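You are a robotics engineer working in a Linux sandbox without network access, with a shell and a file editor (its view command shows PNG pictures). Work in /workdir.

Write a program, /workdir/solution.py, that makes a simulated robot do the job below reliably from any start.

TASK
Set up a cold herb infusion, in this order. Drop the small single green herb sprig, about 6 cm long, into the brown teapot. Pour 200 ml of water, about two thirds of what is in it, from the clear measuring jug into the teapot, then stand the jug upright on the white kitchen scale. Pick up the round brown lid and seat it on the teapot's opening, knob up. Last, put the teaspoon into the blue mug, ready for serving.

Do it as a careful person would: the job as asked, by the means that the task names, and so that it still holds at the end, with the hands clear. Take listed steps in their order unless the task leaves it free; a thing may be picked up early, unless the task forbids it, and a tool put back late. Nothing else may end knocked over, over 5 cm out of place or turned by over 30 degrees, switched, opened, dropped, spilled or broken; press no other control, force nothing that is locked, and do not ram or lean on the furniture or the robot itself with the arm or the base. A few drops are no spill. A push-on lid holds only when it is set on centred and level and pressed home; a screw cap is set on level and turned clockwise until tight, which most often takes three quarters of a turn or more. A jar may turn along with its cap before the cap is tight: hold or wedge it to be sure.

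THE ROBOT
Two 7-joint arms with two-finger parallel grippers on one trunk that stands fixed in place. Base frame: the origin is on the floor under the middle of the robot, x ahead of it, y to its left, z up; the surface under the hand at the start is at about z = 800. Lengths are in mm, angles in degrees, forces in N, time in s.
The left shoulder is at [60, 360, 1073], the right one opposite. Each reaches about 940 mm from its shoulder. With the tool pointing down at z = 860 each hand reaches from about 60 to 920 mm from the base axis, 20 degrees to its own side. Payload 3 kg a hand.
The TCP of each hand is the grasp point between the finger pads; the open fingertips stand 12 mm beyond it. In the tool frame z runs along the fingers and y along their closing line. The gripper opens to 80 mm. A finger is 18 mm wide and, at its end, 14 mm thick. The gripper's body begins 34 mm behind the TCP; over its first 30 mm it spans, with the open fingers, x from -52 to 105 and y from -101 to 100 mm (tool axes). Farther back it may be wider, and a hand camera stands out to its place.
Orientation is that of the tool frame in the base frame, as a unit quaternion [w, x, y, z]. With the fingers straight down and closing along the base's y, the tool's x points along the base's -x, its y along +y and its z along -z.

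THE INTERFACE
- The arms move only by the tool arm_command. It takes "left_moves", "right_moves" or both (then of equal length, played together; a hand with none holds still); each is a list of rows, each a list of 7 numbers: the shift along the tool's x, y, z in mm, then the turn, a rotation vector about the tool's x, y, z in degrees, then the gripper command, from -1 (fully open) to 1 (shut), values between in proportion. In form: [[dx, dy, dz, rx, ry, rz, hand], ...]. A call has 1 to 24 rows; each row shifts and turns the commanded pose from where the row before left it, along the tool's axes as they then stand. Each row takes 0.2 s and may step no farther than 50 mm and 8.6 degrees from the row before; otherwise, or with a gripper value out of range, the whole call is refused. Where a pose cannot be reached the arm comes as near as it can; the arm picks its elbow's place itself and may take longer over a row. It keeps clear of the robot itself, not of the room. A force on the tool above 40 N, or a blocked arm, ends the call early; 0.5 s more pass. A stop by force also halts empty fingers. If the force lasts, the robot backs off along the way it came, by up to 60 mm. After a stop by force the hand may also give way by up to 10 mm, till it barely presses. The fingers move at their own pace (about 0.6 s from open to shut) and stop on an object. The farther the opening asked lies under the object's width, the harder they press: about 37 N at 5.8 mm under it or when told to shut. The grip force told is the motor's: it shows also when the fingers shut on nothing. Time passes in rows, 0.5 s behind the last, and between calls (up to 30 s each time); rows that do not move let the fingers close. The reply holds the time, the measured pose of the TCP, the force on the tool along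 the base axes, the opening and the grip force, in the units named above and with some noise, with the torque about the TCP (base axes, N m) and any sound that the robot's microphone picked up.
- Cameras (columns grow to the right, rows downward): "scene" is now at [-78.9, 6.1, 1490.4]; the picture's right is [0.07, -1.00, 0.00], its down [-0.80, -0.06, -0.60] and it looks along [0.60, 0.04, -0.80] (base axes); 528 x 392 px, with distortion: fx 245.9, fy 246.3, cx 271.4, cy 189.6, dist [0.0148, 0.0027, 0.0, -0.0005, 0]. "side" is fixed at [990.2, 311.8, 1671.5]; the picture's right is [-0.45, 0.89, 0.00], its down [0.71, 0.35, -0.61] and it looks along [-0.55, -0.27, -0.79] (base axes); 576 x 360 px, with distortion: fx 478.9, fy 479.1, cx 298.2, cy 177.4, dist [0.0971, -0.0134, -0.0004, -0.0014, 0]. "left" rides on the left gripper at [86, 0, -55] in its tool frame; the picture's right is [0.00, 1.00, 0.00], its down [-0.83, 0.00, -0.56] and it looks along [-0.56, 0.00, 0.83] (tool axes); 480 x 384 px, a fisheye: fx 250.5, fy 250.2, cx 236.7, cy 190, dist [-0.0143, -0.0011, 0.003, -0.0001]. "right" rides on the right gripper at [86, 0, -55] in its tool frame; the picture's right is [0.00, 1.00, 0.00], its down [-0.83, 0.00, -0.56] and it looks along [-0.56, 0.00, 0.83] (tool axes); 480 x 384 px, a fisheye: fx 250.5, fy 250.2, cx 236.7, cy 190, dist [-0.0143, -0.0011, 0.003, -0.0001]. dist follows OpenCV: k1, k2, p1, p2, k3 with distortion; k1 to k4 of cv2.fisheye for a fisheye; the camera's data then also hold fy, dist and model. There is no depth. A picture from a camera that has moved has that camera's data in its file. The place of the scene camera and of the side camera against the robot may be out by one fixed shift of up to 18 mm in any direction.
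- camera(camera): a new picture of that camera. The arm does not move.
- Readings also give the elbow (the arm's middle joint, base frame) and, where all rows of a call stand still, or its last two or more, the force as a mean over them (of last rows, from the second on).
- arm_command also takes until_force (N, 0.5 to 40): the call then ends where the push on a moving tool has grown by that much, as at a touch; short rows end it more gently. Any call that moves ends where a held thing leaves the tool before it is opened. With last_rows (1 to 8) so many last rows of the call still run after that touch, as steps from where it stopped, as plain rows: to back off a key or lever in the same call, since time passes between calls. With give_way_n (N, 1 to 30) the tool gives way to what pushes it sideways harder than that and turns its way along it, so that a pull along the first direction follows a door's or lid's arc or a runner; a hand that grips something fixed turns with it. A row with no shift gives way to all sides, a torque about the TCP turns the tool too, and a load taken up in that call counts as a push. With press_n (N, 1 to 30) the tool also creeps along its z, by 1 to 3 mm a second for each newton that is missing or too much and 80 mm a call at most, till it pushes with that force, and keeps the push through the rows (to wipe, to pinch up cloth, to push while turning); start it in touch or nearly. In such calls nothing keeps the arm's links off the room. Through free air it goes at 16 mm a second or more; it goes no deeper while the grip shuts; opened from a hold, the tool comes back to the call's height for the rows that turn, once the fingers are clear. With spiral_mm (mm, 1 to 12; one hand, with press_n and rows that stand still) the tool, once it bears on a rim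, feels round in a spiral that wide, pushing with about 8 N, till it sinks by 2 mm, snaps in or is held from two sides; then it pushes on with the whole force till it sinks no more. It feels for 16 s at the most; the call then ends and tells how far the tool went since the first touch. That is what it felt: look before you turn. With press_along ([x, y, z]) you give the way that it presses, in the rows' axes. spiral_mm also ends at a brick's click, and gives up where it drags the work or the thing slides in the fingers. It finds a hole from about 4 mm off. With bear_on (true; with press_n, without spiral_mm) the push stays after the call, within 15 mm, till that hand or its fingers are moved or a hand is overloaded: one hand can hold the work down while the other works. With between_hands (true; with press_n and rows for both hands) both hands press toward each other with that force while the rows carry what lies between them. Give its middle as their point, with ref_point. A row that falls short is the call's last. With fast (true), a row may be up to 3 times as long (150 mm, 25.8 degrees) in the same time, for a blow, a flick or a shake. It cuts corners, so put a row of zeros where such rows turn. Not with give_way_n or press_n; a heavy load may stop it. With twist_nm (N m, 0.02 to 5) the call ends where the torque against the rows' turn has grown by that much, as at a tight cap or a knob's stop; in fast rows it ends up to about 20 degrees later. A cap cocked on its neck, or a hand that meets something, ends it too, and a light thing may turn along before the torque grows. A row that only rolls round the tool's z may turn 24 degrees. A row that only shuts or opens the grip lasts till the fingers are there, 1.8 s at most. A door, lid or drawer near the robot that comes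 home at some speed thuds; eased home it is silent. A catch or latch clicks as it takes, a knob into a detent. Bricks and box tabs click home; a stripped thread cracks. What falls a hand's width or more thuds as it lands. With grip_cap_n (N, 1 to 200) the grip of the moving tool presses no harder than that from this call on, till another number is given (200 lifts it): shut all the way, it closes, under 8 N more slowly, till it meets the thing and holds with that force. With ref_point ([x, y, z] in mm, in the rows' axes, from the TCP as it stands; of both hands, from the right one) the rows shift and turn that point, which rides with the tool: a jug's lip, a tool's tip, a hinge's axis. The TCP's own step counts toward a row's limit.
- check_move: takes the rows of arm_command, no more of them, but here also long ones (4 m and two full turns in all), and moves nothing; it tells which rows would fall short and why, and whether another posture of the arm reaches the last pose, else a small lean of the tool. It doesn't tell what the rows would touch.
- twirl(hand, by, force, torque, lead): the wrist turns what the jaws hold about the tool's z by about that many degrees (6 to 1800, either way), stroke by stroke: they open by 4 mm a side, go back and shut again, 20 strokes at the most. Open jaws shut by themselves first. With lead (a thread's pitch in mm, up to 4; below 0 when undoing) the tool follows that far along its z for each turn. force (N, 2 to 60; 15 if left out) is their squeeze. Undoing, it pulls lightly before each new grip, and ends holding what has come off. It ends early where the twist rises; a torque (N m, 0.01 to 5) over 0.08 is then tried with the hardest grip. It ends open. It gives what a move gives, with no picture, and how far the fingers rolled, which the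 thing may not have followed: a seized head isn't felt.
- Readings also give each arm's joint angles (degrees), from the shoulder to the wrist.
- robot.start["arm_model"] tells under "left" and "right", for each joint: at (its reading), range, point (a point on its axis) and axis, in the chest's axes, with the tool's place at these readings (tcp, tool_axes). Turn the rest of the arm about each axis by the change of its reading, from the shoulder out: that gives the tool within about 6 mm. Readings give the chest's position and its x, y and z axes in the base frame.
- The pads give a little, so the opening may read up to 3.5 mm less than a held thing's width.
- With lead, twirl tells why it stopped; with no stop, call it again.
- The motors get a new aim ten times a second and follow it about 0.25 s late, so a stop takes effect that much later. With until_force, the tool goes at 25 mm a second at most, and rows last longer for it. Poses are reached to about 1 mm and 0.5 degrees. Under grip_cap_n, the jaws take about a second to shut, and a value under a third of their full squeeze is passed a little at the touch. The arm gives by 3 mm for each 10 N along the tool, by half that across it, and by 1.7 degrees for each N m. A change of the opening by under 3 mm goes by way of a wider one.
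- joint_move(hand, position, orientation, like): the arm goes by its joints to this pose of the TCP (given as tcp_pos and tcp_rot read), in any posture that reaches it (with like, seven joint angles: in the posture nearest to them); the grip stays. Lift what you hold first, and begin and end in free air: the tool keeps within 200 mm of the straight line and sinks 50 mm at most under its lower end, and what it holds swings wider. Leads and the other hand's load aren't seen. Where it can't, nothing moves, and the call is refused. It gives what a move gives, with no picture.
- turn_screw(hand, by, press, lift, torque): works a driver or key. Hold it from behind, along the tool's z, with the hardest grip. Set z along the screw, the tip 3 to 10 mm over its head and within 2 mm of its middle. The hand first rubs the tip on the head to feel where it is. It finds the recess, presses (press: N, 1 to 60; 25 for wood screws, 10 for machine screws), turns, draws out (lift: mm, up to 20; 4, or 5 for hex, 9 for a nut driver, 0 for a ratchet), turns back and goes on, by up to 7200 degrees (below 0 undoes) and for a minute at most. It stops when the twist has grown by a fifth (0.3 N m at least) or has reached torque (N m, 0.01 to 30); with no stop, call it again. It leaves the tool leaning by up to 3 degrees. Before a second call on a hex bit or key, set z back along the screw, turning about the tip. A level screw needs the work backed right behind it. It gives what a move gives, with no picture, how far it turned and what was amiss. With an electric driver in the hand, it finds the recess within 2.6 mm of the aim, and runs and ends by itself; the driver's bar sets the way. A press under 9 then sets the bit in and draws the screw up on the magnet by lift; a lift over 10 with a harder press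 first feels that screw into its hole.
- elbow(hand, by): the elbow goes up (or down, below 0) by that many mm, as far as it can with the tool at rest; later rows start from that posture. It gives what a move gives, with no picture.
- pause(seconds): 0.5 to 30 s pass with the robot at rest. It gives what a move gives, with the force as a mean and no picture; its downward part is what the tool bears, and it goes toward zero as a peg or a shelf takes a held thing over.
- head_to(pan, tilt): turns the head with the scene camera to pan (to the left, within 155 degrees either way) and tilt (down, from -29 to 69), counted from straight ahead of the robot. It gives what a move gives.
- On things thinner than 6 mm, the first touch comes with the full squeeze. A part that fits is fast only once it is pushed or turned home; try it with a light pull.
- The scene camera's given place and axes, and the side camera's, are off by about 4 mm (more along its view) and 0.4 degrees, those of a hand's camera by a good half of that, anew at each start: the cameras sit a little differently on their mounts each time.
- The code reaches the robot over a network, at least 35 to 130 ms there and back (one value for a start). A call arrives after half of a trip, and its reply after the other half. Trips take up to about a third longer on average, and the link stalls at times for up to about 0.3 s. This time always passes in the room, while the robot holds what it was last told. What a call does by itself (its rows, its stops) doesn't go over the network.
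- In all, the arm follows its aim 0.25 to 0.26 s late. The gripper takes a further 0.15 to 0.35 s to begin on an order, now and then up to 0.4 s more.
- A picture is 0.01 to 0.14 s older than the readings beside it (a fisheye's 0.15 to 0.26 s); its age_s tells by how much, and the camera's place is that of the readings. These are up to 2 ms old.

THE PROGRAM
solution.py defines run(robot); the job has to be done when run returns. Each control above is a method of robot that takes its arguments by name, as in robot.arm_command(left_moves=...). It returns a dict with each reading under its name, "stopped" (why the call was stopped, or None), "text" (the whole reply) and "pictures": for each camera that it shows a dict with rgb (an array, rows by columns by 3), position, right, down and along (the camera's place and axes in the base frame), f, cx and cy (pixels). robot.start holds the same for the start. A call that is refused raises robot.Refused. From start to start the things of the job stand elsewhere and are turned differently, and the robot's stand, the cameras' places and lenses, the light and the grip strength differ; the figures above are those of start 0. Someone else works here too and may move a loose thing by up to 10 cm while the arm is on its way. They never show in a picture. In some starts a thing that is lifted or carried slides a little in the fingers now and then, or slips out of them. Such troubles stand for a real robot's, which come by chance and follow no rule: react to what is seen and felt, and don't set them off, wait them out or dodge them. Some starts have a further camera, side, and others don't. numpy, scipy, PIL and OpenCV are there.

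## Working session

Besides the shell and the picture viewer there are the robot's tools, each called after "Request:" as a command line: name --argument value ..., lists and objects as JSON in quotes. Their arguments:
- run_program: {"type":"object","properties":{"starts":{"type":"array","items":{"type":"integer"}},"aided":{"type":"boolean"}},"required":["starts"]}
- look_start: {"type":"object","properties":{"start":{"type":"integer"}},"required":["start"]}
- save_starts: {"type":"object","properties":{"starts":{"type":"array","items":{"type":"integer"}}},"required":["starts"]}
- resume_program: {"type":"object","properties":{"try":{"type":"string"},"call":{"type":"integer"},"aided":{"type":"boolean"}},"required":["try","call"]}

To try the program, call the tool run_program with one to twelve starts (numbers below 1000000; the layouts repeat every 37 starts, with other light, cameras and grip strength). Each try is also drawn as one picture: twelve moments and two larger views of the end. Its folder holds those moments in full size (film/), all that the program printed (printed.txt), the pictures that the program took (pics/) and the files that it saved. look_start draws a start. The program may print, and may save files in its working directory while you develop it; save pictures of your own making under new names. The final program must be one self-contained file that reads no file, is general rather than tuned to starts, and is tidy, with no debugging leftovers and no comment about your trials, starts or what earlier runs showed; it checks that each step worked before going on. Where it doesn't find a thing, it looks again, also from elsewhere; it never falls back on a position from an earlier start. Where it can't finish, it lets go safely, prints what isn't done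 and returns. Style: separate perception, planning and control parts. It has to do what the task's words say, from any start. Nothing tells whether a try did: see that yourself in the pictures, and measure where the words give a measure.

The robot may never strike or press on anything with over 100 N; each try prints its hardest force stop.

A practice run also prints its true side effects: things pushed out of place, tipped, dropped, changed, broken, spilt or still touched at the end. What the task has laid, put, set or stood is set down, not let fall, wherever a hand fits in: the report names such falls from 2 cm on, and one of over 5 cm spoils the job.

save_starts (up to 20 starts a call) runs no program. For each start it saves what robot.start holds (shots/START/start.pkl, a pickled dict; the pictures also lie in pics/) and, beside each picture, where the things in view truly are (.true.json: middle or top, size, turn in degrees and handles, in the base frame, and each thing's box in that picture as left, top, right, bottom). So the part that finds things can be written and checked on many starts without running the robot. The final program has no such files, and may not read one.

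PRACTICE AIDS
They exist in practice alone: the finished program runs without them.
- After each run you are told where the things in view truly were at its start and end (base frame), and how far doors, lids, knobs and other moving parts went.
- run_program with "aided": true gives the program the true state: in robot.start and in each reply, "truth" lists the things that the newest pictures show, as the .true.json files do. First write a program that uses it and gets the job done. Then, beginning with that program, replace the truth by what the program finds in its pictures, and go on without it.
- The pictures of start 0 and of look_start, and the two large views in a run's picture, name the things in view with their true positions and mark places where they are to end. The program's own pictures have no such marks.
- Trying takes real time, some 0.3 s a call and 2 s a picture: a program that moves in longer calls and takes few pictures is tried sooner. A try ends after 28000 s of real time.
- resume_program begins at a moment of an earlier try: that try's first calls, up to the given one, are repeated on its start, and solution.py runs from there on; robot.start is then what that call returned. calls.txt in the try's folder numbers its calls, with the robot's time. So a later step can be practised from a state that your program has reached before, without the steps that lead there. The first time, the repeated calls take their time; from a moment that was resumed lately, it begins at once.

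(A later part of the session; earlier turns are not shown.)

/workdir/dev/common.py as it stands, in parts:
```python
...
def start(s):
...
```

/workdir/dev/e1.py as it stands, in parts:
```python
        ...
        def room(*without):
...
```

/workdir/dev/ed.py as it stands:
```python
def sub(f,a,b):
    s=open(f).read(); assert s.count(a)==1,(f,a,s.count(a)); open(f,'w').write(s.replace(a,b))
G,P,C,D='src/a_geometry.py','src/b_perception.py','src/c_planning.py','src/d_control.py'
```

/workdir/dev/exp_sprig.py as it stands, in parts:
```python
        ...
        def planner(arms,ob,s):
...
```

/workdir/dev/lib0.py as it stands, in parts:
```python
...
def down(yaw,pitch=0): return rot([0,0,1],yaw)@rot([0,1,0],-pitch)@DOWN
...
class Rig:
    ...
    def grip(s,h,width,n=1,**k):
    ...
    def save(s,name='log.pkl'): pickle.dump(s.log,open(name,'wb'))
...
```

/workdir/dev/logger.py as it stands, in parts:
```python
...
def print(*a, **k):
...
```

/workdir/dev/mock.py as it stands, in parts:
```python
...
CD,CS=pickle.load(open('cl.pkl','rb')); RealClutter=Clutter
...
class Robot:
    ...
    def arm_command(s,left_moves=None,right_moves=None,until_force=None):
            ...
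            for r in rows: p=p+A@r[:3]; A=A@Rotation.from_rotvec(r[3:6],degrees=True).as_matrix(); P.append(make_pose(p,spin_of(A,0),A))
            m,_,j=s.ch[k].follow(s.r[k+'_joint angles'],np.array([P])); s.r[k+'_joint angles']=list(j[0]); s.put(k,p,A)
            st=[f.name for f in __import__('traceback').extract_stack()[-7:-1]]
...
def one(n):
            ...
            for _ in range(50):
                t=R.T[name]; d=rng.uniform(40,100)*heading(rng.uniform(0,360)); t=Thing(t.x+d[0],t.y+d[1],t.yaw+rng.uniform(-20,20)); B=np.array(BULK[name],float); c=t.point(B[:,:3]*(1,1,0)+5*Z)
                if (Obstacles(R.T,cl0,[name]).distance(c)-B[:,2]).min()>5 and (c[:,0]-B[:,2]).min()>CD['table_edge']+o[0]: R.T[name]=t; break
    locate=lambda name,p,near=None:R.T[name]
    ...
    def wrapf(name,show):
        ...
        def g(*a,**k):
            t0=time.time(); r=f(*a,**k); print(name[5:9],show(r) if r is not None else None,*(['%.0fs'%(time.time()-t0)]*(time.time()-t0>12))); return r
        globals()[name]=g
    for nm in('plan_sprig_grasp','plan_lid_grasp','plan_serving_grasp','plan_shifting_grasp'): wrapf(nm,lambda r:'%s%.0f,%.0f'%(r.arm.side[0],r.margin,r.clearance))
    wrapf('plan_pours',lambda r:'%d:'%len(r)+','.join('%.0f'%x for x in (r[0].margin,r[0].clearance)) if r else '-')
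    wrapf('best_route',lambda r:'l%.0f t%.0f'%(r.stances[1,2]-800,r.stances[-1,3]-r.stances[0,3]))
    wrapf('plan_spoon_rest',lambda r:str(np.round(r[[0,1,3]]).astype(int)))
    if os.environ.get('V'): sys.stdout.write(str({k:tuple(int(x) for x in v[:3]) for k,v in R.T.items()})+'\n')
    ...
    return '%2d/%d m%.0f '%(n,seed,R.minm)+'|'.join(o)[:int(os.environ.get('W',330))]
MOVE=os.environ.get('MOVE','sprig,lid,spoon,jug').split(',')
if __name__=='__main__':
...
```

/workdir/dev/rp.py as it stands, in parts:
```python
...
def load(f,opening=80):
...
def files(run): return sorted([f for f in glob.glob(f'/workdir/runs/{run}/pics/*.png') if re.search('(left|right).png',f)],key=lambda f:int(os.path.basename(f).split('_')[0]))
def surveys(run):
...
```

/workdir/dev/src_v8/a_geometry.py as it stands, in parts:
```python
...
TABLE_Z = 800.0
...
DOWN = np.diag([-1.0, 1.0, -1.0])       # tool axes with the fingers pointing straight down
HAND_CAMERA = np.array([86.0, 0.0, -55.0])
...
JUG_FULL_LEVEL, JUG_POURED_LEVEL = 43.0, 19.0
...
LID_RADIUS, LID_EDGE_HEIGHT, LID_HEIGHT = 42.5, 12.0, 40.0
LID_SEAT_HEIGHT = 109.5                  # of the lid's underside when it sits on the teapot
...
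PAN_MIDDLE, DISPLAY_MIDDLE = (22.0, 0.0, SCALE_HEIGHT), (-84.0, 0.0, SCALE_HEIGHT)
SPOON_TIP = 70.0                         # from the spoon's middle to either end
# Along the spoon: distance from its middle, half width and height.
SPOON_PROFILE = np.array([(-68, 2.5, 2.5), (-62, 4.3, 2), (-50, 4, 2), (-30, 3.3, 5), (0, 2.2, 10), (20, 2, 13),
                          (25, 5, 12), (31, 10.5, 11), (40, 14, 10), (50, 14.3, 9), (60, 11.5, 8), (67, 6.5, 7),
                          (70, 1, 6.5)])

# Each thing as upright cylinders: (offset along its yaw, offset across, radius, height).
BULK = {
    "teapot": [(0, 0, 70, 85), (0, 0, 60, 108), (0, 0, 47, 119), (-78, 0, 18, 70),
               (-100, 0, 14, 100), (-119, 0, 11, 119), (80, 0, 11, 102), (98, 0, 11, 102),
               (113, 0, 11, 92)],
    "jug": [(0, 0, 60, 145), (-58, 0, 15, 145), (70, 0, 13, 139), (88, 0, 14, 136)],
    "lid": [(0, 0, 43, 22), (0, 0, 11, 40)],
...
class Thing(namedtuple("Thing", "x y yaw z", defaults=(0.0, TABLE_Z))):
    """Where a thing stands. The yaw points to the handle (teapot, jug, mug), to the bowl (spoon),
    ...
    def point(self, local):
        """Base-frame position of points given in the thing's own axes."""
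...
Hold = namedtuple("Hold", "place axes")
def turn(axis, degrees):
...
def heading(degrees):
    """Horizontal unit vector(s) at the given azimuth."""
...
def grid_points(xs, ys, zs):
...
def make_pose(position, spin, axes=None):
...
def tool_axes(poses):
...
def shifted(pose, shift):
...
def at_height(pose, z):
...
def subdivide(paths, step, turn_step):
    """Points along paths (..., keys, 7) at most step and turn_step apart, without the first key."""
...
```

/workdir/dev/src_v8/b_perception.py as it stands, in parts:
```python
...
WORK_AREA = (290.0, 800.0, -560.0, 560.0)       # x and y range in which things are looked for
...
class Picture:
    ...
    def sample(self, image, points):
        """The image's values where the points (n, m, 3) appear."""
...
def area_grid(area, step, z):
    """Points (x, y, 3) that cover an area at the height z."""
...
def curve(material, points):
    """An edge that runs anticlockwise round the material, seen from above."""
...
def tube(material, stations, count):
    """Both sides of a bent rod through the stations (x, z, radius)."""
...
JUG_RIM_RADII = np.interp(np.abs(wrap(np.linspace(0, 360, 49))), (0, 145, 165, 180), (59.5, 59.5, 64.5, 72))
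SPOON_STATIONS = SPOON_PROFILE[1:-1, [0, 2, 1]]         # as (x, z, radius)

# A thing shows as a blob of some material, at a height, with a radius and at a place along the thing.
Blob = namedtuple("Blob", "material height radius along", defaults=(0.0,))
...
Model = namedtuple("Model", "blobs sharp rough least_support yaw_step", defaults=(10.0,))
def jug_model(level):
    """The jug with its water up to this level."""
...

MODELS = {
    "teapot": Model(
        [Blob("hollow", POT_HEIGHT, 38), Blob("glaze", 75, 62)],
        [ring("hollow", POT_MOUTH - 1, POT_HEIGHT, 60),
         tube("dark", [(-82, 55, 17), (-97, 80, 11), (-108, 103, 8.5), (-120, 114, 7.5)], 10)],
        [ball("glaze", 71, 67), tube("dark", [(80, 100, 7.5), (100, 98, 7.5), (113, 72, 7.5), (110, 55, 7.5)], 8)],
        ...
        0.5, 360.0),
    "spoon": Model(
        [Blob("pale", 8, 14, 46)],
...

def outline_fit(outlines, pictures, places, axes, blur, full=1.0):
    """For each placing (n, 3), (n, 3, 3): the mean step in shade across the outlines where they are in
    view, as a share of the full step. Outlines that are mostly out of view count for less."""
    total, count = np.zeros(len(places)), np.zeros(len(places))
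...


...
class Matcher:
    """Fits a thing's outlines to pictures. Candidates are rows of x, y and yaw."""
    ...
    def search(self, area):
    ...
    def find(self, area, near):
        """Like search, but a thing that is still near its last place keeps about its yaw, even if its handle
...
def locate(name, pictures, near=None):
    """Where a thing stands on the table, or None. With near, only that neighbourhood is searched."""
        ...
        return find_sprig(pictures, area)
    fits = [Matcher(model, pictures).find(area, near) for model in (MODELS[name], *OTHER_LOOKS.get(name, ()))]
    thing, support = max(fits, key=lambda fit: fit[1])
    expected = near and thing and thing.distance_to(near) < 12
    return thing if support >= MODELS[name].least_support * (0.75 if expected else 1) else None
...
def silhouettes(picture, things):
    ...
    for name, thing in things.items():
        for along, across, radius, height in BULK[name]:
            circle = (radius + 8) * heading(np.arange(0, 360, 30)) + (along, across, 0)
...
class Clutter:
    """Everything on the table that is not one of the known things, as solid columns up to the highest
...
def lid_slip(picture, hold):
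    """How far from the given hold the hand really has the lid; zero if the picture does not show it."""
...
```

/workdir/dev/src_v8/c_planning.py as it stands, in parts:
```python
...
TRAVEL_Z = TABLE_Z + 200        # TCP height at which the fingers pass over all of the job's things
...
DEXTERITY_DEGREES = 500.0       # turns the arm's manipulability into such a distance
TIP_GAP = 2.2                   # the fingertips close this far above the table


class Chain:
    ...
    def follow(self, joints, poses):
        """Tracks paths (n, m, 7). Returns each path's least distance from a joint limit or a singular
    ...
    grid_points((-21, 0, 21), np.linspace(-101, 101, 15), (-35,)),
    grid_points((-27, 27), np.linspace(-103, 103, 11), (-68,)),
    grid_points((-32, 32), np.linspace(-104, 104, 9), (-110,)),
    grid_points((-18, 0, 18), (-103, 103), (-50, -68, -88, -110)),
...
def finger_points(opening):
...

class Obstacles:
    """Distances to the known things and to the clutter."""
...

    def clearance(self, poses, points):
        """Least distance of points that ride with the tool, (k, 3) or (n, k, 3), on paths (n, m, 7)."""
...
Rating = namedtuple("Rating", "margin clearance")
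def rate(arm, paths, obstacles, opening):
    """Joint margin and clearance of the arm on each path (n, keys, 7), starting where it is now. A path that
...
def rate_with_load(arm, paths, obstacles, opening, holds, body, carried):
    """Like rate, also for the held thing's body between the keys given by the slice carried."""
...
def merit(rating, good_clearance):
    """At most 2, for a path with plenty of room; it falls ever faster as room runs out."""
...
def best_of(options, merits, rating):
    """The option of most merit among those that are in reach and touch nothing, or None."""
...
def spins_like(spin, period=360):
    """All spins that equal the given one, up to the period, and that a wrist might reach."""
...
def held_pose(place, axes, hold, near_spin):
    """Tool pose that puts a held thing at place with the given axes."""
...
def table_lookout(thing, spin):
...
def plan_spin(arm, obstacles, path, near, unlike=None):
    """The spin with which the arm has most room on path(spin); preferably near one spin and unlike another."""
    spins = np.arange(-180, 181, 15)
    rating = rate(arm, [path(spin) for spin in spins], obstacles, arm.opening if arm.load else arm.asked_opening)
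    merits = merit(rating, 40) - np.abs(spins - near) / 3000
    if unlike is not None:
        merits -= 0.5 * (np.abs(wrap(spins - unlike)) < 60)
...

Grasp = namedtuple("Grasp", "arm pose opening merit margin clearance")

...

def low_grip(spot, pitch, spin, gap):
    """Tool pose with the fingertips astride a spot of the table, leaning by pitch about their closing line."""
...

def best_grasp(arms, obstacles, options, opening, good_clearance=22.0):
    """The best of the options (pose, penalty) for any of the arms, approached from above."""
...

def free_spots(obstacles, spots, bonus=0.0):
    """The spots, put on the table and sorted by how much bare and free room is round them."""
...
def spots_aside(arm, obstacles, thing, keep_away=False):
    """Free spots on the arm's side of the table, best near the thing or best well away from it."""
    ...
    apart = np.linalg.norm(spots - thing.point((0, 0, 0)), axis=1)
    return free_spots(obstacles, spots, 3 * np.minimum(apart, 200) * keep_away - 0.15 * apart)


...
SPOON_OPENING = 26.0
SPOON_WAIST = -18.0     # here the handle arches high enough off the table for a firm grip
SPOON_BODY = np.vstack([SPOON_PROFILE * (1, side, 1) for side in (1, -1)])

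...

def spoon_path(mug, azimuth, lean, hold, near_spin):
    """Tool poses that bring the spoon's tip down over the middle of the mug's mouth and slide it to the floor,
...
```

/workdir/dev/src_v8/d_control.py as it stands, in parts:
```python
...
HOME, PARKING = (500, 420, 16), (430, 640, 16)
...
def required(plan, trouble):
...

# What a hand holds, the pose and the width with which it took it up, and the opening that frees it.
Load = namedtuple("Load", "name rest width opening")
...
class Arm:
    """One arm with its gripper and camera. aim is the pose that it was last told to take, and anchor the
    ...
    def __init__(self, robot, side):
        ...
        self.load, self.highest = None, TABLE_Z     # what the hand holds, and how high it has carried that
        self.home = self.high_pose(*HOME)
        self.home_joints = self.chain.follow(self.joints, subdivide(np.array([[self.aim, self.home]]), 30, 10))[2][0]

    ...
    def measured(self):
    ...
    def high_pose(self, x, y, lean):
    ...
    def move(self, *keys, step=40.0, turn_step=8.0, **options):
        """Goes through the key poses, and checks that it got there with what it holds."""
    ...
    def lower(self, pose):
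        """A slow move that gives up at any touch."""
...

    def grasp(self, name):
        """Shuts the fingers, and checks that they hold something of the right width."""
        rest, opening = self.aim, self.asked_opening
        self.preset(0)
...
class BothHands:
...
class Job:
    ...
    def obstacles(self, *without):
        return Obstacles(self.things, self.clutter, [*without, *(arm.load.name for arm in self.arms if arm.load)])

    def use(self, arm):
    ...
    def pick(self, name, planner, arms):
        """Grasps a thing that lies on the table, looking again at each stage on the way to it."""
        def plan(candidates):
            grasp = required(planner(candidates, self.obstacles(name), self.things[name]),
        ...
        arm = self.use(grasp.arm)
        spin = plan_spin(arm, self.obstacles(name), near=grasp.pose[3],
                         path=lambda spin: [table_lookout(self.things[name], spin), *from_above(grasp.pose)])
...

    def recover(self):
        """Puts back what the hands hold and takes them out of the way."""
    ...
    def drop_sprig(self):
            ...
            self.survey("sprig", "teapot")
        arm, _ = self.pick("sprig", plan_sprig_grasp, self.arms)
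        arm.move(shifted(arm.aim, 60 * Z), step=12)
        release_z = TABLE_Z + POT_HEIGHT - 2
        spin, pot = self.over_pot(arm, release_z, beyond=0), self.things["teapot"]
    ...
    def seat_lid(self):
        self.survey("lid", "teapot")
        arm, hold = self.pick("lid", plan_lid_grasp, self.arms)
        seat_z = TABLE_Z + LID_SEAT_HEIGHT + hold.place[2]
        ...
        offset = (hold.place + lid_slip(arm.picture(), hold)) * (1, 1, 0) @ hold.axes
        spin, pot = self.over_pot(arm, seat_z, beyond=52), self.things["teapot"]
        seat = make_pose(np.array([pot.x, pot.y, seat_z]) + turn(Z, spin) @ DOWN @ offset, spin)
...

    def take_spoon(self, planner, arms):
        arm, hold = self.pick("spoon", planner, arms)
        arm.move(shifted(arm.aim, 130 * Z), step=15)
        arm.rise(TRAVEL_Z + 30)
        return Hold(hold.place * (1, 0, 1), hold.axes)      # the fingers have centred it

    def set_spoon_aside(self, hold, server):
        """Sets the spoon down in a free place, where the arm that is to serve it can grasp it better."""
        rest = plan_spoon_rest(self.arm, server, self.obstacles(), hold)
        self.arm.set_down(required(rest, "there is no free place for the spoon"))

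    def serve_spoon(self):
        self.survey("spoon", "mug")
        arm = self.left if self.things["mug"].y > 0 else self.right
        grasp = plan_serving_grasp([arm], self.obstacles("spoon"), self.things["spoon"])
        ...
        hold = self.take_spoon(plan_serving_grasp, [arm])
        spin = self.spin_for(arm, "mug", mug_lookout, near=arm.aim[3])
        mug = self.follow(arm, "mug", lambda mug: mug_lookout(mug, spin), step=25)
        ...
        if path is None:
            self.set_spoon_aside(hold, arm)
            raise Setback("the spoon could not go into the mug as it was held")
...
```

```bash
cd /workdir/dev
cat > q4.py <<'E'
exec(open('rp.py').read())
run='041_start227'; S=surveys(run); F=files(run)
Ps=[load(f) for f in S[-1]+F[-8:]]
def spoon_model(droop,handle):
    st=SPOON_STATIONS+np.outer(SPOON_STATIONS[:,0]-46,(0,np.sin(np.radians(droop)),0))
    return Model([Blob("pale", 8, 14, 46)],[tube(handle, st[:5], 16), tube("pale", st[6:], 9),curve("pale", [(68, -6, 6), (70, 0, 6), (68, 6, 6)])],[],.6,5.)
for nm,m in [('std',MODELS['spoon'])]+[((d,h),spoon_model(d,h)) for d in(0,7) for h in('steel','pale')]:
    print(nm,[(np.round(t[:3]).tolist(),round(float(s),2)) for t,s in (Matcher(m,P).search(WORK_AREA) for P in (Ps[:8:2],Ps[::2],Ps[8:9],Ps[12:13]))])
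T={n:locate(n,Ps[:8:2]) for n in ('mug',)}; T.update(teapot=Thing(699,50,0),scale=Thing(560,450,0),jug=Thing(581,449,-131,818))
print(Clutter(Ps[:8],T).table_edge)
pts=area_grid((360,500,-90,70),.35,800); im=[np.nan_to_num(p.sample(np.float32(p.data['rgb']),pts)) for p in (Ps[0],Ps[4],Ps[12])]
Image.fromarray(np.uint8(np.hstack(im))).save('/tmp/e.png')
for r,e in (('040_start221',0),('041_start226',50),('041_start225',100),('041_start233',0),('041_start223',50),('039_start206',0)):
    Ps=[load(f) for f in surveys(r)[0]]; T={n:locate(n,Ps[::2]) for n in BULK}; print(r,Clutter(Ps,T).table_edge-e)
E
python3 q4.py
```

```text
std [([422.0, -4.0, 338.0], 0.56), ([424.0, -1.0, 335.0], 0.58), ([424.0, 3.0, 329.0], 0.96), ([425.0, -2.0, 334.0], 0.97)]
(0, 'steel') [([422.0, -3.0, 338.0], 0.58), ([423.0, -1.0, 335.0], 0.6), ([425.0, 3.0, 330.0], 0.95), ([424.0, -1.0, 334.0], 0.99)]
(0, 'pale') [([422.0, -4.0, 338.0], 0.58), ([423.0, -2.0, 335.0], 0.59), ([426.0, 1.0, 329.0], 0.8), ([424.0, -2.0, 335.0], 0.99)]
(7, 'steel') [([427.0, 0.0, 331.0], 0.85), ([425.0, 1.0, 331.0], 0.88), ([423.0, 3.0, 331.0], 0.96), ([423.0, 1.0, 332.0], 0.99)]
(7, 'pale') [([434.0, -4.0, 329.0], 0.68), ([426.0, -0.0, 331.0], 0.79), ([425.0, 0.0, 331.0], 0.79), ([424.0, 0.0, 333.0], 0.99)]
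422.57208
040_start221 323.89102
041_start226 320.08563
041_start225 322.36606
041_start233 321.5376
041_start223 322.77838
039_start206 328.42807
```

View /tmp/e.png

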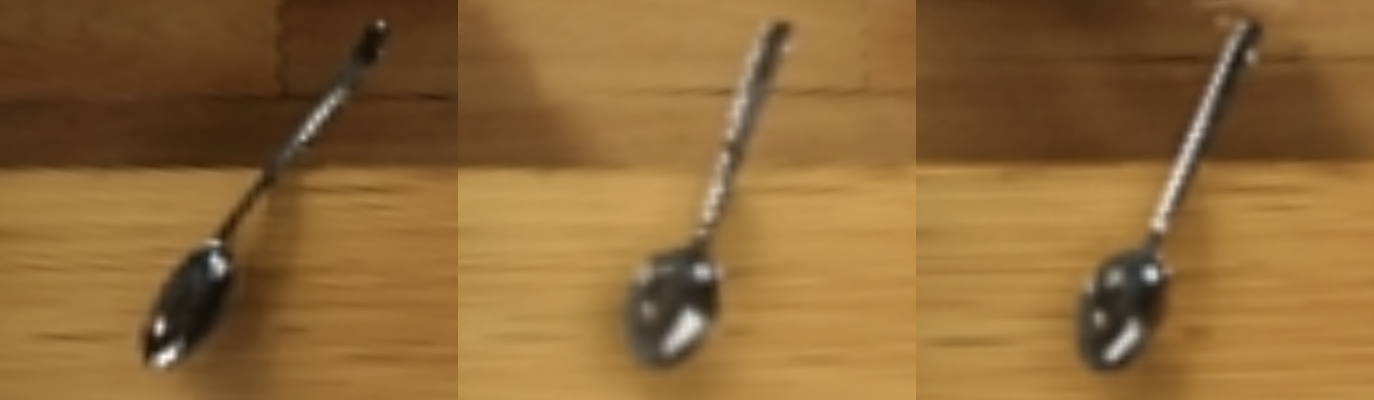

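```bash
cd /workdir/dev; cat > /tmp/e.py <<'E'
exec(open('ed.py').read())
def between(f,a,b,new):
    s=open(f).read(); assert s.count(a)==1,(a,s.count(a)); i=s.index(a); j=s.index(b,i); open(f,'w').write(s[:i]+new+s[j:])
# ---- geometry
between(G,'# Each thing as upright cylinders','    "jug": [(0, 0, 60','''# Each thing as upright cylinders: offset along its yaw, offset across, radius, height and, for a part that
# overhangs, the height of its underside.
BULK = {
    "teapot": [(0, 0, 70, 85), (0, 0, 60, 108), (0, 0, 47, 119), (-78, 0, 18, 70, 30),
               (-100, 0, 14, 100, 45), (-119, 0, 11, 119, 85), (80, 0, 11, 102), (98, 0, 11, 102),
               (113, 0, 11, 92)],
''')
# ---- perception
sub(P,'for along, across, radius, height in BULK[name]:','for along, across, radius, height, *_ in BULK[name]:')
sub(P,'SPOON_STATIONS = SPOON_PROFILE[1:-1, [0, 2, 1]]         # as (x, z, radius)\n','')
sub(P,'''MODELS = {
    "teapot"''','''def spoon_model(droop):
    """The spoon with its handle hanging down by this slope, as it does over the table's edge."""
    along, half_widths, heights = SPOON_PROFILE[1:-1].T
    stations = np.column_stack([along, heights + droop * (along - SPOON_BOWL), half_widths])
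    end = 2 - droop * (SPOON_TIP + SPOON_BOWL)
    return Model(
        [Blob("pale", 8, 14, SPOON_BOWL)],
        [tube("steel", stations[:5], 16), tube("pale", stations[6:], 9),
         curve("pale", [(68, -6, 6), (70, 0, 6), (68, 6, 6)]),
         curve("steel", [(-68, 2, end), (-69, 0, end), (-68, -2, end)])],
        [],
        0.6, 5.0)


MODELS = {
    "teapot"''')
between(P,'    "spoon": Model(','\n\ndef outline_fit','''    "spoon": spoon_model(0.0),
}
# How else a thing may look, and by how much that has to fit better.
OTHER_LOOKS = {"jug": (jug_model(JUG_POURED_LEVEL), 0.0), "spoon": (spoon_model(0.12), 0.12)}
''')
sub(G,'SPOON_TIP = 70.0                         # from the spoon\'s middle to either end\n','SPOON_TIP, SPOON_BOWL = 70.0, 46.0       # from the spoon\'s middle to either end, and to the bowl\'s middle\n')
between(P,'    fits = [Matcher(model, pictures).find','    expected = near and','''    thing, support = Matcher(MODELS[name], pictures).find(area, near)
    if name in OTHER_LOOKS:
        model, lead = OTHER_LOOKS[name]
        other, its_support = Matcher(model, pictures).find(area, near)
        if its_support > support + lead:
            thing, support = other, its_support
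''')
# ---- planning
sub(C,'''    grid_points((-27, 27), np.linspace(-103, 103, 11), (-68,)),
''','''    grid_points((-24, 24), np.linspace(-93, 93, 10), (-51,)),
    grid_points((-27, 27), np.linspace(-103, 103, 11), (-68,)),
    grid_points((-29, 29), np.linspace(-91, 91, 8), (-89,)),
''')
between(C,'class Obstacles:','    def clearance(self','''def foot_points(name):
    """Points round a thing's foot, in its own axes."""
    return np.vstack([radius * heading(np.arange(0, 360, 45)) + (along, across, 0)
                      for along, across, radius, *_ in BULK[name]])


class Obstacles:
    """Distances to the known things and to the clutter. The room under an overhang counts as taken, unless
    reach_under is set."""

    def __init__(self, things, clutter, reach_under=False):
        self.things, self.clutter = things, clutter
        self.cylinders = [(*thing.point((along, across, height)), radius,
                           thing.z + underside[0] if underside and reach_under else -np.inf)
                          for name, thing in things.items()
                          for along, across, radius, height, *underside in BULK[name]]

    def distance(self, points):
        points = points.astype(np.float32)
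        nearest = self.clutter.distance(points)
        for x, y, top, radius, bottom in np.float32(self.cylinders):
            beside = np.hypot(points[..., 0] - x, points[..., 1] - y) - radius
            beyond = np.maximum(points[..., 2] - top, bottom - points[..., 2])
            apart = np.hypot(np.maximum(beside, 0), np.maximum(beyond, 0))
            nearest = np.minimum(nearest, apart + np.minimum(np.maximum(beside, beyond), 0))
        return nearest

    def edge_risk(self, places):
        """How near places are to the table's edge: 1 over it, 0 where a thing that falls would stay on the table."""
        return np.maximum(1 - (np.asarray(places)[..., 0] - self.clutter.table_edge) / EDGE_ROOM, 0)

''')
sub(C,'TIP_GAP = 2.2                   # the fingertips close this far above the table\n','TIP_GAP = 2.2                   # the fingertips close this far above the table\nEDGE_ROOM = 160.0               # things are best carried this far in from the table\'s edge\n')
sub(C,'''    rating = rate(arm, [path(spin) for spin in spins], obstacles, arm.opening if arm.load else arm.asked_opening)
    merits = merit(rating, 40) - np.abs(spins - near) / 3000
''','''    paths = np.array([path(spin) for spin in spins])
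    rating = rate(arm, paths, obstacles, arm.opening if arm.load else arm.asked_opening)
    merits = merit(rating, 40) - np.abs(spins - near) / 3000
    if arm.load:
        merits -= 0.2 * obstacles.edge_risk(paths[:, 0]) ** 2
''')
between(C,'Grasp = namedtuple','def low_grip','''Grasp = namedtuple("Grasp", "arm way opening merit margin clearance hidden")


def way_in(pose, sideways=False):
    """The poses down to a grasp. At the third the hand looks once more, and from the fourth it feels its way.
    Sideways, a leaning hand gets under an overhang."""
    look, near = shifted(pose, 60 * Z), shifted(pose, 20 * Z)
    if sideways:
        ahead = tool_axes(pose)[:, 2] * (1, 1, 0)
        look, near = shifted(pose, 35 * Z - 70 * ahead / np.linalg.norm(ahead)), shifted(pose, 6 * Z)
    return [at_height(look, TRAVEL_Z + 30), at_height(look, TRAVEL_Z - 20), look, near, pose]


def blocked_view(obstacles, ways):
    """For each way in, how far (0 to 1) the obstacles cut into the hand's last look at the thing."""
    cameras = ways[:, 2, :3] + tool_axes(ways[:, 2]) @ HAND_CAMERA
    shares = np.linspace(0.2, 0.8, 7)[:, None]
    sights = cameras + shares[..., None] * (ways[:, -1, :3] - cameras)
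    return np.clip(1 - obstacles.distance(sights) / (LID_RADIUS * shares), 0, 1).max(0)


''')
between(C,'def best_grasp(','def free_spots','''def better_grasp(grasps):
    return max(filter(None, grasps), key=lambda grasp: grasp.merit, default=None)


def best_way_in(arm, obstacles, options, opening, good_clearance, sideways):
    """The arm's best of the options (pose, penalty). One that it has tried before counts for less."""
    ways = np.array([way_in(pose, sideways) for pose, _ in options])
    obstacles = Obstacles(obstacles.things, obstacles.clutter, reach_under=sideways)
    rating = rate(arm, subdivide(ways, 15, 20) if sideways else ways, obstacles, opening)
    hidden, poses = blocked_view(obstacles, ways), ways[:, -1]
    repeats = sum(np.abs(poses - pose).max(1) < 25 for pose in arm.tried)
    effort = np.abs(poses[:, 3] - arm.aim[3]) / 3000 + np.linalg.norm(poses[:, :3] - arm.chain.points[0], axis=1) / 5000
    merits = (merit(rating, good_clearance) - [penalty for _, penalty in options]
              - 0.6 * hidden - 0.3 * repeats - 0.2 * sideways - effort)
    k = best_of(range(len(ways)), merits, rating)
    if k is None:
        return None
    return Grasp(arm, ways[k], opening, merits[k], rating.margin[k], rating.clearance[k], hidden[k] > 0.5)


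def best_grasp(arms, obstacles, options, opening, good_clearance=22.0):
    """The best of the options for any of the arms, from above if there is room for that."""
    grasp = better_grasp(best_way_in(arm, obstacles, options, opening, good_clearance, False) for arm in arms)
    leaning = [(pose, penalty) for pose, penalty in options if np.linalg.norm(pose[4:]) > 25]
    if not leaning or grasp and grasp.clearance > 8:
        return grasp
    return better_grasp([grasp, *(best_way_in(arm, obstacles, leaning, opening, good_clearance, True) for arm in arms)])


def plan_sprig_grasp(arms, obstacles, sprig):
    """Best upright, square to the stem and at its middle. Leaning fingertips are low only at one corner and may
    climb onto a leaf, and fingers that shut nearly along the stem may flick it away: these are for tight places."""
    grasp = None
    for places, skews, opening in (((0,), (-15, 0, 15), 54), ((0,), (-75, -60, -45, -30, 30, 45, 60, 75, 90), 76),
                                   ((-14, 14), (-30, 0, 30), 54)):
        options = [(low_grip(sprig.point((along, 0, 0)), pitch, spin, 0 if pitch else TIP_GAP),
                    (skew / 70) ** 2 + (abs(skew) > 45) + 0.7 * (pitch != 0) + (pitch / 120) ** 2 + abs(along) / 30)
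                   for along, skew, pitch in product(places, skews, range(-45, 46, 15))
                   for spin in spins_like(sprig.yaw + skew, 180)]
        grasp = better_grasp([grasp, best_grasp(arms, obstacles, options, opening)])
        if grasp and grasp.merit > 1.7:
            break
    return grasp


def lid_grip(lid, spin, pitch=0):
    """Tool pose with the fingertips astride the lid's knob."""
    axes = turn(Z, spin) @ turn(Y, pitch) @ DOWN
    return make_pose(lid.point((0, 0, LID_HEIGHT - 2)) - 5 * axes[:, 2] * (1, 1, 0), spin, axes)


def plan_lid_grasp(arms, obstacles, lid):
    """An upright grasp, from which the lid can be seated."""
    return best_grasp(arms, obstacles, [(lid_grip(lid, spin), 0) for spin in range(-210, 211, 15)], opening=44)


def plan_lid_shift(arms, obstacles, lid):
    """Any grasp that lifts the lid out of a tight place."""
    options = [(lid_grip(lid, spin, pitch), (pitch / 80) ** 2)
               for spin, pitch in product(range(-210, 211, 15), range(-45, 46, 15))]
    return best_grasp(arms, obstacles, options, opening=38)


def plan_lift(arm, obstacles, hold):
    """Poses that take the held thing up, and in from the table's edge as far as there is room."""
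    inward = min(EDGE_ROOM * obstacles.edge_risk(arm.aim), 100)
    shifts = [np.array([share * inward, share * inward * aside, 30]) for share in (0, 0.5, 1) for aside in (0, -1, 1)]
    paths = np.array([[arm.aim, pose, at_height(pose, TRAVEL_Z + 15)] for pose in map(shifted, [arm.aim] * 9, shifts)])
    rating = rate_with_load(arm, paths, obstacles, arm.opening, [hold] * 9, foot_points(arm.load.name), slice(3))
    free = (rating.clearance > 25) & (rating.margin > 5)
    costs = obstacles.edge_risk(paths[:, 1]) + np.abs(paths[:, 1, 1] - arm.aim[1]) / 1000
    return paths[np.argmin(np.where(free, costs, np.inf)), 1:]       # the first goes straight up


''')
sub(C,'''    return free_spots(obstacles, spots, 3 * np.minimum(apart, 200) * keep_away - 0.15 * apart)
''','''    bonus = 3 * np.minimum(apart, 200) * keep_away - 0.15 * apart - 100 * obstacles.edge_risk(spots)
    return free_spots(obstacles, spots, bonus)


def plan_rest(arm, obstacles, hold, taker, grip):
    """Pose that sets the held thing down on a free part of the table, where the taker has room for its grip."""
    paths, regrasps = [], []
    for spot, yaw in product(spots_aside(taker, obstacles, Thing(*arm.aim[:2]))[:32], range(0, 360, 30)):
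        rest = held_pose(spot, turn(Z, yaw), hold, arm.aim[3])
        paths.append([arm.aim, at_height(rest, arm.aim[2]), rest])
        regrasps.append([taker.home, *way_in(grip(Thing(*spot[:2], yaw), yaw - 180))])
    if not paths:
        return None
    rests, holds = np.array(paths)[:, -1], [hold] * len(paths)
    rating = Rating(*np.minimum(rate_with_load(arm, paths, obstacles, 44, holds, foot_points(arm.load.name), slice(3)),
                                rate(taker, regrasps, obstacles, 44)))
    merits = merit(rating, 50) + np.minimum(rating.margin, 12) / 12 - 0.7 * obstacles.edge_risk(rests)
    return best_of(rests, merits, rating)
''')
between(C,'SPOON_BODY = ','def spoon_path','''

def spoon_grip(spoon, spin, pitch=30, along=SPOON_WAIST):
    """Tool pose with the fingertips astride the spoon, along mm from its middle. With a positive pitch
    the fingers point towards the bowl."""
    gap = np.clip(np.interp(along - 5, *SPOON_PROFILE[:, ::2].T) - 4, -1, TIP_GAP)
    return low_grip(spoon.point((along, 0, 0)), -pitch * np.sign(heading(spin) @ heading(spoon.yaw)), spin, gap)


def handle_hangs(obstacles, spoon):
    """Whether so much of the handle is past the table's edge that it hangs down."""
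    return spoon.point((-35, 0, 0))[0] < obstacles.clutter.table_edge - 5


def plan_spoon_grasp(arms, obstacles, spoon):
    """A slanted grasp of the handle, from which the spoon can be stood in the mug."""
    if handle_hangs(obstacles, spoon):
        return None
    slants = ((14, 180), (22, 180), (30, 180), (36, 180), (14, 0), (20, 0))
    options = [(spoon_grip(spoon, spin, pitch), abs(pitch - 30) / 50)
               for pitch, facing in slants for spin in spins_like(spoon.yaw + facing)]
    return best_grasp(arms, obstacles, options, SPOON_OPENING, good_clearance=18)


def plan_spoon_shift(arms, obstacles, spoon, opening=38):
    """Any grasp that lifts the spoon out of a tight place. Past the table's edge the fingers reach further down."""
    places = {SPOON_WAIST: 0.0, -35: 0.15, -55: 0.4, 0: 0.3, SPOON_BOWL: 0.4}   # with how much less sure they hold
    options = []
    for along, pitch, skew in product(places, range(-45, 46, 15), range(-30, 31, 15)):
        for spin in spins_like(spoon.yaw + skew, 180):
            pose, penalty = spoon_grip(spoon, spin, pitch, along), places[along] + (skew / 35) ** 2 + (pitch / 100) ** 2
            if along != SPOON_BOWL and handle_hangs(obstacles, spoon):
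                if pose[0] + (finger_points(opening) @ tool_axes(pose)[0]).max() < obstacles.clutter.table_edge - 6:
                    pose = shifted(pose, -14 * Z)
                else:
                    pose, penalty = shifted(pose, -2 * Z), penalty + 0.6
            options.append((pose, penalty))
    return best_grasp(arms, obstacles, options, opening, good_clearance=16)


''')
# ---- control
sub(D,'''        self.home = self.high_pose(*HOME)
''','''        self.tried = []                             # the grasps that it has set out for
        self.home = self.high_pose(*HOME)
''')
sub(D,'''        return Obstacles(self.things, self.clutter, [*without, *(arm.load.name for arm in self.arms if arm.load)])
''','''        without = {*without, *(arm.load.name for arm in self.arms if arm.load)}
        return Obstacles({name: thing for name, thing in self.things.items() if name not in without}, self.clutter)
''')
between(D,'        spin = plan_spin(arm, self.obstacles(name), near=grasp.pose[3],','    def recover(self)','''        spin = plan_spin(arm, self.obstacles(name), near=grasp.way[0, 3],
                         path=lambda spin: [table_lookout(self.things[name], spin), *grasp.way[:3]])
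        required(spin, f"there is no room to look at the {name}")
        planned_for = self.follow(arm, name, lambda thing: table_lookout(thing, spin))
        arm.tried.append(grasp.way[-1])
        grasp = plan([arm])
        *way, look, near, pose = grasp.way
        arm.move(*way)
        arm.lower(look)
        thing = planned_for if grasp.hidden else self.confirm(name, arm.picture())
        near, pose = (shifted(key, thing.point((0, 0, 0)) - planned_for.point((0, 0, 0))) for key in (near, pose))
        arm.lower(near)
        if arm.touch(shifted(pose, 4 * Z), force=3, step=1) or arm.touch(pose, force=3, step=0.5):
            arm.move(shifted(arm.aim, 0.6 * Z))
        arm.grasp(name)
        back, pose = turn(Z, -planned_for.yaw), arm.measured()
        arm.move(near, look, step=12)
        return arm, Hold(back @ (pose[:3] - thing.point((0, 0, 0))), back @ tool_axes(pose))

    def lift(self, arm, hold):
        arm.move(*plan_lift(arm, self.obstacles(), hold), step=18)

    def is_cramped(self, name, planner, arms, clearance):
        """Whether the planner's grasp has too little room. Each failure asks for more."""
        grasp, spare = planner(arms, self.obstacles(name), self.things[name]), 3 * self.attempt
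        return not grasp or grasp.hidden or grasp.clearance < clearance + spare or grasp.margin < 4 + spare

    def set_aside(self, arm, hold, taker, grip):
        """Sets what the arm has lifted down in a free place, where the taker can grip it better."""
        rest = plan_rest(arm, self.obstacles(), hold, taker, grip)
        arm.set_down(required(rest, f"there is no free place for the {arm.load.name}"))

''')
sub(D,'''        arm, _ = self.pick("sprig", plan_sprig_grasp, self.arms)
        arm.move(shifted(arm.aim, 60 * Z), step=12)
''','''        arm, hold = self.pick("sprig", plan_sprig_grasp, self.arms)
        self.lift(arm, hold)
''')
between(D,'        arm, hold = self.pick("lid", plan_lid_grasp','        spin, pot = self.over_pot(arm, seat_z','''        if self.is_cramped("lid", plan_lid_grasp, self.arms, clearance=3):
            arm, hold = self.pick("lid", plan_lid_shift, self.arms)
            self.lift(arm, hold)
            self.set_aside(arm, hold, arm, lid_grip)
            self.survey("lid", "teapot")
        arm, hold = self.pick("lid", plan_lid_grasp, self.arms)
        seat_z = TABLE_Z + LID_SEAT_HEIGHT + hold.place[2]
        # The same camera measures the lid in the hand and the mouth, so that its own error cancels.
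        offset = (hold.place + lid_slip(arm.picture(), hold)) * (1, 1, 0) @ hold.axes
        self.lift(arm, hold)
''')
between(D,'    def take_spoon','        spin = self.spin_for(arm, "mug", mug_lookout','''    def take_spoon(self, planner, arms):
        arm, hold = self.pick("spoon", planner, arms)
        hold = Hold(hold.place * (1, 0, 1), hold.axes)      # the fingers have centred it
        self.lift(arm, hold)
        return arm, hold

    def serve_spoon(self):
        self.survey("spoon", "mug")
        arm = self.left if self.things["mug"].y > 0 else self.right
        if self.is_cramped("spoon", plan_spoon_grasp, [arm], clearance=9):
            self.set_aside(*self.take_spoon(plan_spoon_shift, self.arms), arm, spoon_grip)
            self.survey("spoon", "mug")
        _, hold = self.take_spoon(plan_spoon_grasp, [arm])
''')
sub(D,'self.set_spoon_aside(hold, arm)','self.set_aside(arm, hold, arm, spoon_grip)')
sub(D,'''        arm.tried.append(grasp.way[-1])
        grasp = plan([arm])
''','''        try:
            grasp = plan([arm])
        finally:
            arm.tried.append(grasp.way[-1])
''')
sub(C,'at_height(pose, TRAVEL_Z + 15)] for pose in map','at_height(pose, TRAVEL_Z + 25)] for pose in map')
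E
python3 /tmp/e.py && sed -i "s/'plan_serving_grasp','plan_shifting_grasp'/'plan_spoon_grasp','plan_spoon_shift','plan_lid_shift'/; s/plan_spoon_rest/plan_rest/; s/Obstacles(R.T,cl0,\[name\])/Obstacles({k:v for k,v in R.T.items() if k!=name},cl0,True)/; s/B=np.array(BULK\[name\],float)/B=np.array([b[:4] for b in BULK[name]],float)/; s/print(name\[5:9\],/print(name[5:9]+'S'*name.endswith('shift'),/; s/(r.arm.side\[0\],r.margin,r.clearance))/(r.arm.side[0],r.margin,r.clearance)+'H'*int(r.hidden)+'W'*int(r.way[2,2]-r.way[4,2]<50))/" mock.py; time TB=1 python3 mock.py 0 36 4 5 21 6 24; cat src/*.py | awk 'length>120'
```

```text
36/0 m11 spri r44,30|spri r40,30|pour -|pour 205:15,21|rout l12 t113|pour 5:12,21|rout l30 t40|lid_ l17,24|spoo None|spooS l40,41|spooS l44,41|rest [ 425 -293  -90]|spoo r15,37
 4/0 m21 spri l17,41|spri l18,41|pour -|pour 176:22,24|rout l12 t121|pour 4:21,24|rout l30 t40|lid_ r18,36|spoo r10,62
 5/0 m27 spri r19,30|spri r18,30|pour -|pour 132:27,24|rout l12 t90|pour 3:27,24|rout l30 t40|lid_ l28,22|spoo r33,8|spooS r45,12|rest [ 658 -114  105]|spoo r48,30
21/0 m10 spri r27,22|pour -|pour 160:14,25|rout l12 t181|pour 5:10,25|rout l30 t40|lid_ l28,59|lid_ l29,59|spoo r34,22
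 6/0 m21 spri r44,24|spri r41,24|pour -|pour 215:20,24|rout l12 t-82|pour 5:21,24|rout l30 t40|lid_ l16,58|spoo r47,16|spoo r52,16
24/0 m20 spri r42,58|spri r45,58|pour -|pour 245:20,25|rout l12 t-207|pour 5:20,25|rout l30 t40|lid_ r17,54|lid_ r18,54|spoo r48,2|spooS r32,18|spooS r31,18|rest [ 511 -167  135]|spoo r20,40
real	0m31.736s
user	0m58.660s
sys	0m0.493s
```

```bash
cd /workdir/dev; cat >> ed.py <<'E'
def between(f,a,b,new):
    s=open(f).read(); assert s.count(a)==1,(a,s.count(a)); i=s.index(a); j=s.index(b,i); open(f,'w').write(s[:i]+new+s[j:])
E
cat > /tmp/e.py <<'E'
exec(open('ed.py').read())
between(D,'''        def plan(candidates):''','    def lift(self','''        no_room = f"there is no room to grasp the {name}"
        first = required(planner(arms, self.obstacles(name), self.things[name]), no_room)
        arm = self.use(first.arm)
        arm.preset(first.opening)
        spin = plan_spin(arm, self.obstacles(name), near=first.way[0, 3],
                         path=lambda spin: [table_lookout(self.things[name], spin), *first.way[:3]])
        required(spin, f"there is no room to look at the {name}")
        planned_for = self.follow(arm, name, lambda thing: table_lookout(thing, spin))
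        grasp = planner([arm], self.obstacles(name), planned_for)
        arm.tried.append((grasp or first).way[-1])
        *way, look, near, pose = required(grasp, no_room).way
        arm.preset(grasp.opening)
        arm.move(*way)
        arm.lower(look)
        thing = planned_for if grasp.hidden else self.confirm(name, arm.picture())
        look, near, pose = shifted(grasp.way[2:], thing.point((0, 0, 0)) - planned_for.point((0, 0, 0)))
        arm.lower(near)
        if arm.touch(shifted(pose, 4 * Z), force=3, step=1) or arm.touch(pose, force=3, step=0.5):
            arm.move(shifted(arm.aim, 0.6 * Z))
        arm.grasp(name, rest=at_height(look, arm.aim[2]))
        back, pose = turn(Z, -planned_for.yaw), arm.measured()
        arm.move(near, look, step=12)
        return arm, Hold(back @ (pose[:3] - thing.point((0, 0, 0))), back @ tool_axes(pose))

''')
sub(D,'''        *way, look, near, pose = required(grasp, no_room).way
        arm.preset(grasp.opening)
        arm.move(*way)
        arm.lower(look)
''','''        arm.preset(required(grasp, no_room).opening)
        arm.move(*grasp.way[:2])
        arm.lower(grasp.way[2])
''')
sub(D,'def grasp(self, name):','def grasp(self, name, rest=None):')
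sub(D,'rest, opening = self.aim, self.asked_opening','rest, opening = self.aim if rest is None else rest, self.asked_opening')
sub(D,'# What a hand holds, the pose and the width with which it took it up, and the opening that frees it.','# What a hand holds, the pose that puts it back, the width with which it was taken up and the opening that frees it.')
E
python3 /tmp/e.py
cat > q5.py <<'E'
import sys; sys.argv=sys.argv[:1]+sys.argv[1:]
src=open('mock.py').read().split("MOVE=os.environ")[0]; exec(src)
R=Robot(1); sc=R.T['scale']; cl=RealClutter.__new__(RealClutter); cl.__dict__.update(CD); o=np.array([sc.x-CS[0],sc.y-CS[1]]); cl.AREA=tuple(np.array(RealClutter.AREA)+np.repeat(o,2)); cl.table_edge+=o[0]
arms=[Arm(R,k) for k in('left','right')]
for a in arms: a.aim=a.home; a.reading=dict(a.reading); a.reading[a.side+'_joint angles']=a.home_joints
pot=R.T['teapot']; name=sys.argv[1]
O=Obstacles({k:v for k,v in R.T.items() if k not in(name,'sprig')+(('jug',) if name=='lid' else ())},cl)
def f(a):
    t=Thing(pot.x+a[0],pot.y+a[1],a[2]); t0=time.time()
    if np.hypot(*a[:2])<(98 if name=='lid' else 72): return '     .     '
    g=(plan_lid_grasp if name=='lid' else plan_sprig_grasp)(arms,O,t); k=' '
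    if name=='lid' and (not g or g.hidden or g.clearance<3): g=plan_lid_shift(arms,O,t); k='S'
    return '%-11s'%(k+('%.0f p%.0f'%(g.clearance,g.way[-1,5])+'H'*int(g.hidden)+'W'*int(g.way[2,2]-g.way[4,2]<50) if g else 'None'))
with mp.Pool(2) as p:
  for yaw in map(int,sys.argv[2:]):
    for dx in (-170,-145,-120,-100,-80): print(dx,''.join(p.map(f,[(dx,dy,yaw) for dy in range(-75,76,25)])))
E
time python3 q5.py lid 0; time python3 q5.py sprig 20 100
```

```text
-170  30 p0      15 p0      11 p0      7 p0       11 p0      15 p0      30 p0     
-145  21 p0     S21 p-30   S16 p45    S10 p45H   S16 p45    S21 p-30    21 p0     
-120  12 p0     S23 p45    S10 p45H   S4 p45HW   S10 p45H   S23 p45     12 p0     
-100  5 p0      S13 p30    S4 p45W    SNone      S4 p45W    S13 p30     5 p0      
-80 S24 p-30        .          .          .          .          .     S24 p-30   
-170  15 p0      10 p0      11 p0H     5 p0       13 p0      15 p15     20 p-15   
-145  19 p0      9 p0       7 p-30     3 p30H     8 p15      14 p-15    12 p30    
-120  17 p0      12 p-15    3 p30W     1 p45HW    4 p45W     10 p45W    14 p45W   
-100  14 p0      14 p45W    2 p45W     2 p45HW    3 p45W     11 p45W    None      
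-80  16 p45     12 p45W    5 p45W     None       0 p45HW    3 p45W     None      
-170  17 p0      17 p45     5 p15      1 p0       6 p0       15 p0      17 p0     
-145  19 p0      12 p45     10 p-30    2 p30H     5 p-30     7 p-15     2 p15     
-120  23 p0      10 p-30    7 p-30     1 p45HW    2 p45H     8 p45W     12 p45    
-100  21 p45     19 p45     1 p-30     2 p45HW    2 p45H     5 p45W     None      
-80  19 p45     8 p45      1 p45W     None       None       None       None      
real	0m8.293s
user	0m14.627s
sys	0m0.505s

real	1m20.906s
user	2m23.708s
sys	0m3.796s
```

```bash
cd /workdir/dev; cat exp.sh; tail -n +51 logger.py | cut -c1-220; sed -i "s/plan_serving_grasp/plan_spoon_grasp/; s/plan_shifting_grasp/plan_spoon_shift/; s/plan_spoon_rest/plan_rest/; s/r\.pose/r.way[-1]/g" logger.py
cat > exp_tight.py <<'E'

def _place(job,name,planner,target,opening):
    job.survey(name,'teapot'); t=target(job); real=job.things[name]
    g=planner(job.arms,job.obstacles(name),t)
    if not g: print(name,'no set-up'); return
    d=0 if name=='lid' else real.yaw-t.yaw
    def same(arms,obstacles,th):
        d=0 if name=='lid' else th.yaw-t.yaw; p=g.way[-1].copy(); p[:3]=th.point((0,0,0))+turn(Z,d)@(p[:3]-t.point((0,0,0)))
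        return best_grasp(arms,obstacles,[(np.r_[p[:3],s,p[4:]],0) for s in spins_like(p[3]+d,30 if name=='lid' and 0 else 360)],opening)
    arm,hold=job.pick(name,same,[g.arm]); job.lift(arm,hold)
    arm.move(*g.way[:2],step=20); arm.lower(g.way[2]); arm.lower(g.way[3]); arm.touch(g.way[4],force=3,step=1); arm.release(g.opening)
    arm.move(*g.way[3:0:-1],step=12); arm.go_home()
    for a in job.arms: a.tried.clear()
    print('SET',name,np.round(np.array(t[:3])-(job.things['teapot'][:3] if name!='spoon' else (job.clutter.table_edge,0,0))).tolist())
def run(robot):
    job=Job(robot); rng=np.random.default_rng(int(robot.start['left_tcp_pos'][0]*10))
    def by_pot(spots):
        s=spots[rng.integers(len(spots))]
        return lambda job:Thing(*job.things['teapot'].point((*s,0))[:2],rng.uniform(0,180))
    def flat(arms,obstacles,sp): return best_grasp(arms[1:],obstacles,[(spoon_grip(sp,s,0),0) for s in spins_like(sp.yaw,180)],30)
    for name,planner,target,op,step,done in (
        ('sprig',plan_sprig_grasp,by_pot([(-120,-25),(-135,-10),(-100,-45),(-125,0)]),54,job.drop_sprig,job.sprig_is_done),
        ('lid',plan_lid_shift,by_pot([(-120,0),(-108,-22),(-140,0),(-125,-28),(-112,-12)]),38,job.seat_lid,job.lid_is_done),
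        ('spoon',flat,lambda job:Thing(job.clutter.table_edge+rng.uniform(0,30),job.things['teapot'].y-70,rng.uniform(-50,50)),30,job.serve_spoon,job.spoon_is_done)):
        try:
            job.attempt=0; job.guarded(lambda:_place(job,name,planner,target,op))
            job.accomplish(step,done); print(name,'DONE')
        except Exception as e: print(name,'FAILED',repr(e),__import__('traceback').format_exc()[-300:] if not isinstance(e,GiveUp) else ''); job.recover()
    job.recover()
E
./exp.sh exp_tight.py; echo "TAIL = 900" >> ../solution.py
```

```text
#!/bin/bash
# exp.sh file : aided build with run() replaced by the file
cd /workdir/dev
cat src/a_geometry.py src/b_perception.py src/c_planning.py src/d_control.py $1 logger.py > ../solution.py; python3 -m py_compile ../solution.py
_wrap('plan_spoon_rest', lambda r, a: np.round(r))
_wrap('best_grasp', lambda r, a: '%s %s m%.2f c%.0f' % (r.arm.side, np.round(r.pose), r.merit, r.clearance))
_wrap('lid_slip', lambda r, a: r.round(1))
_cf = BothHands.can_follow
def _c(self, way):
    r = _cf(self, way); print('# can_follow' if r else 'CANNOT follow', way[-1][3]); return r
BothHands.can_follow = _c
_touch = Arm.touch
def _t(self, pose, **k):
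    r = _touch(self, pose, **k); print('# touch', _sys._getframe(1).f_code.co_name, r, self.aim[2] - pose[2]); return r
Arm.touch = _t
_grasp = Arm.grasp
def _g(self, name):
    _grasp(self, name); print('# grasp', name, self.opening, self.reading[self.side + '_grip_force'])
Arm.grasp = _g
```

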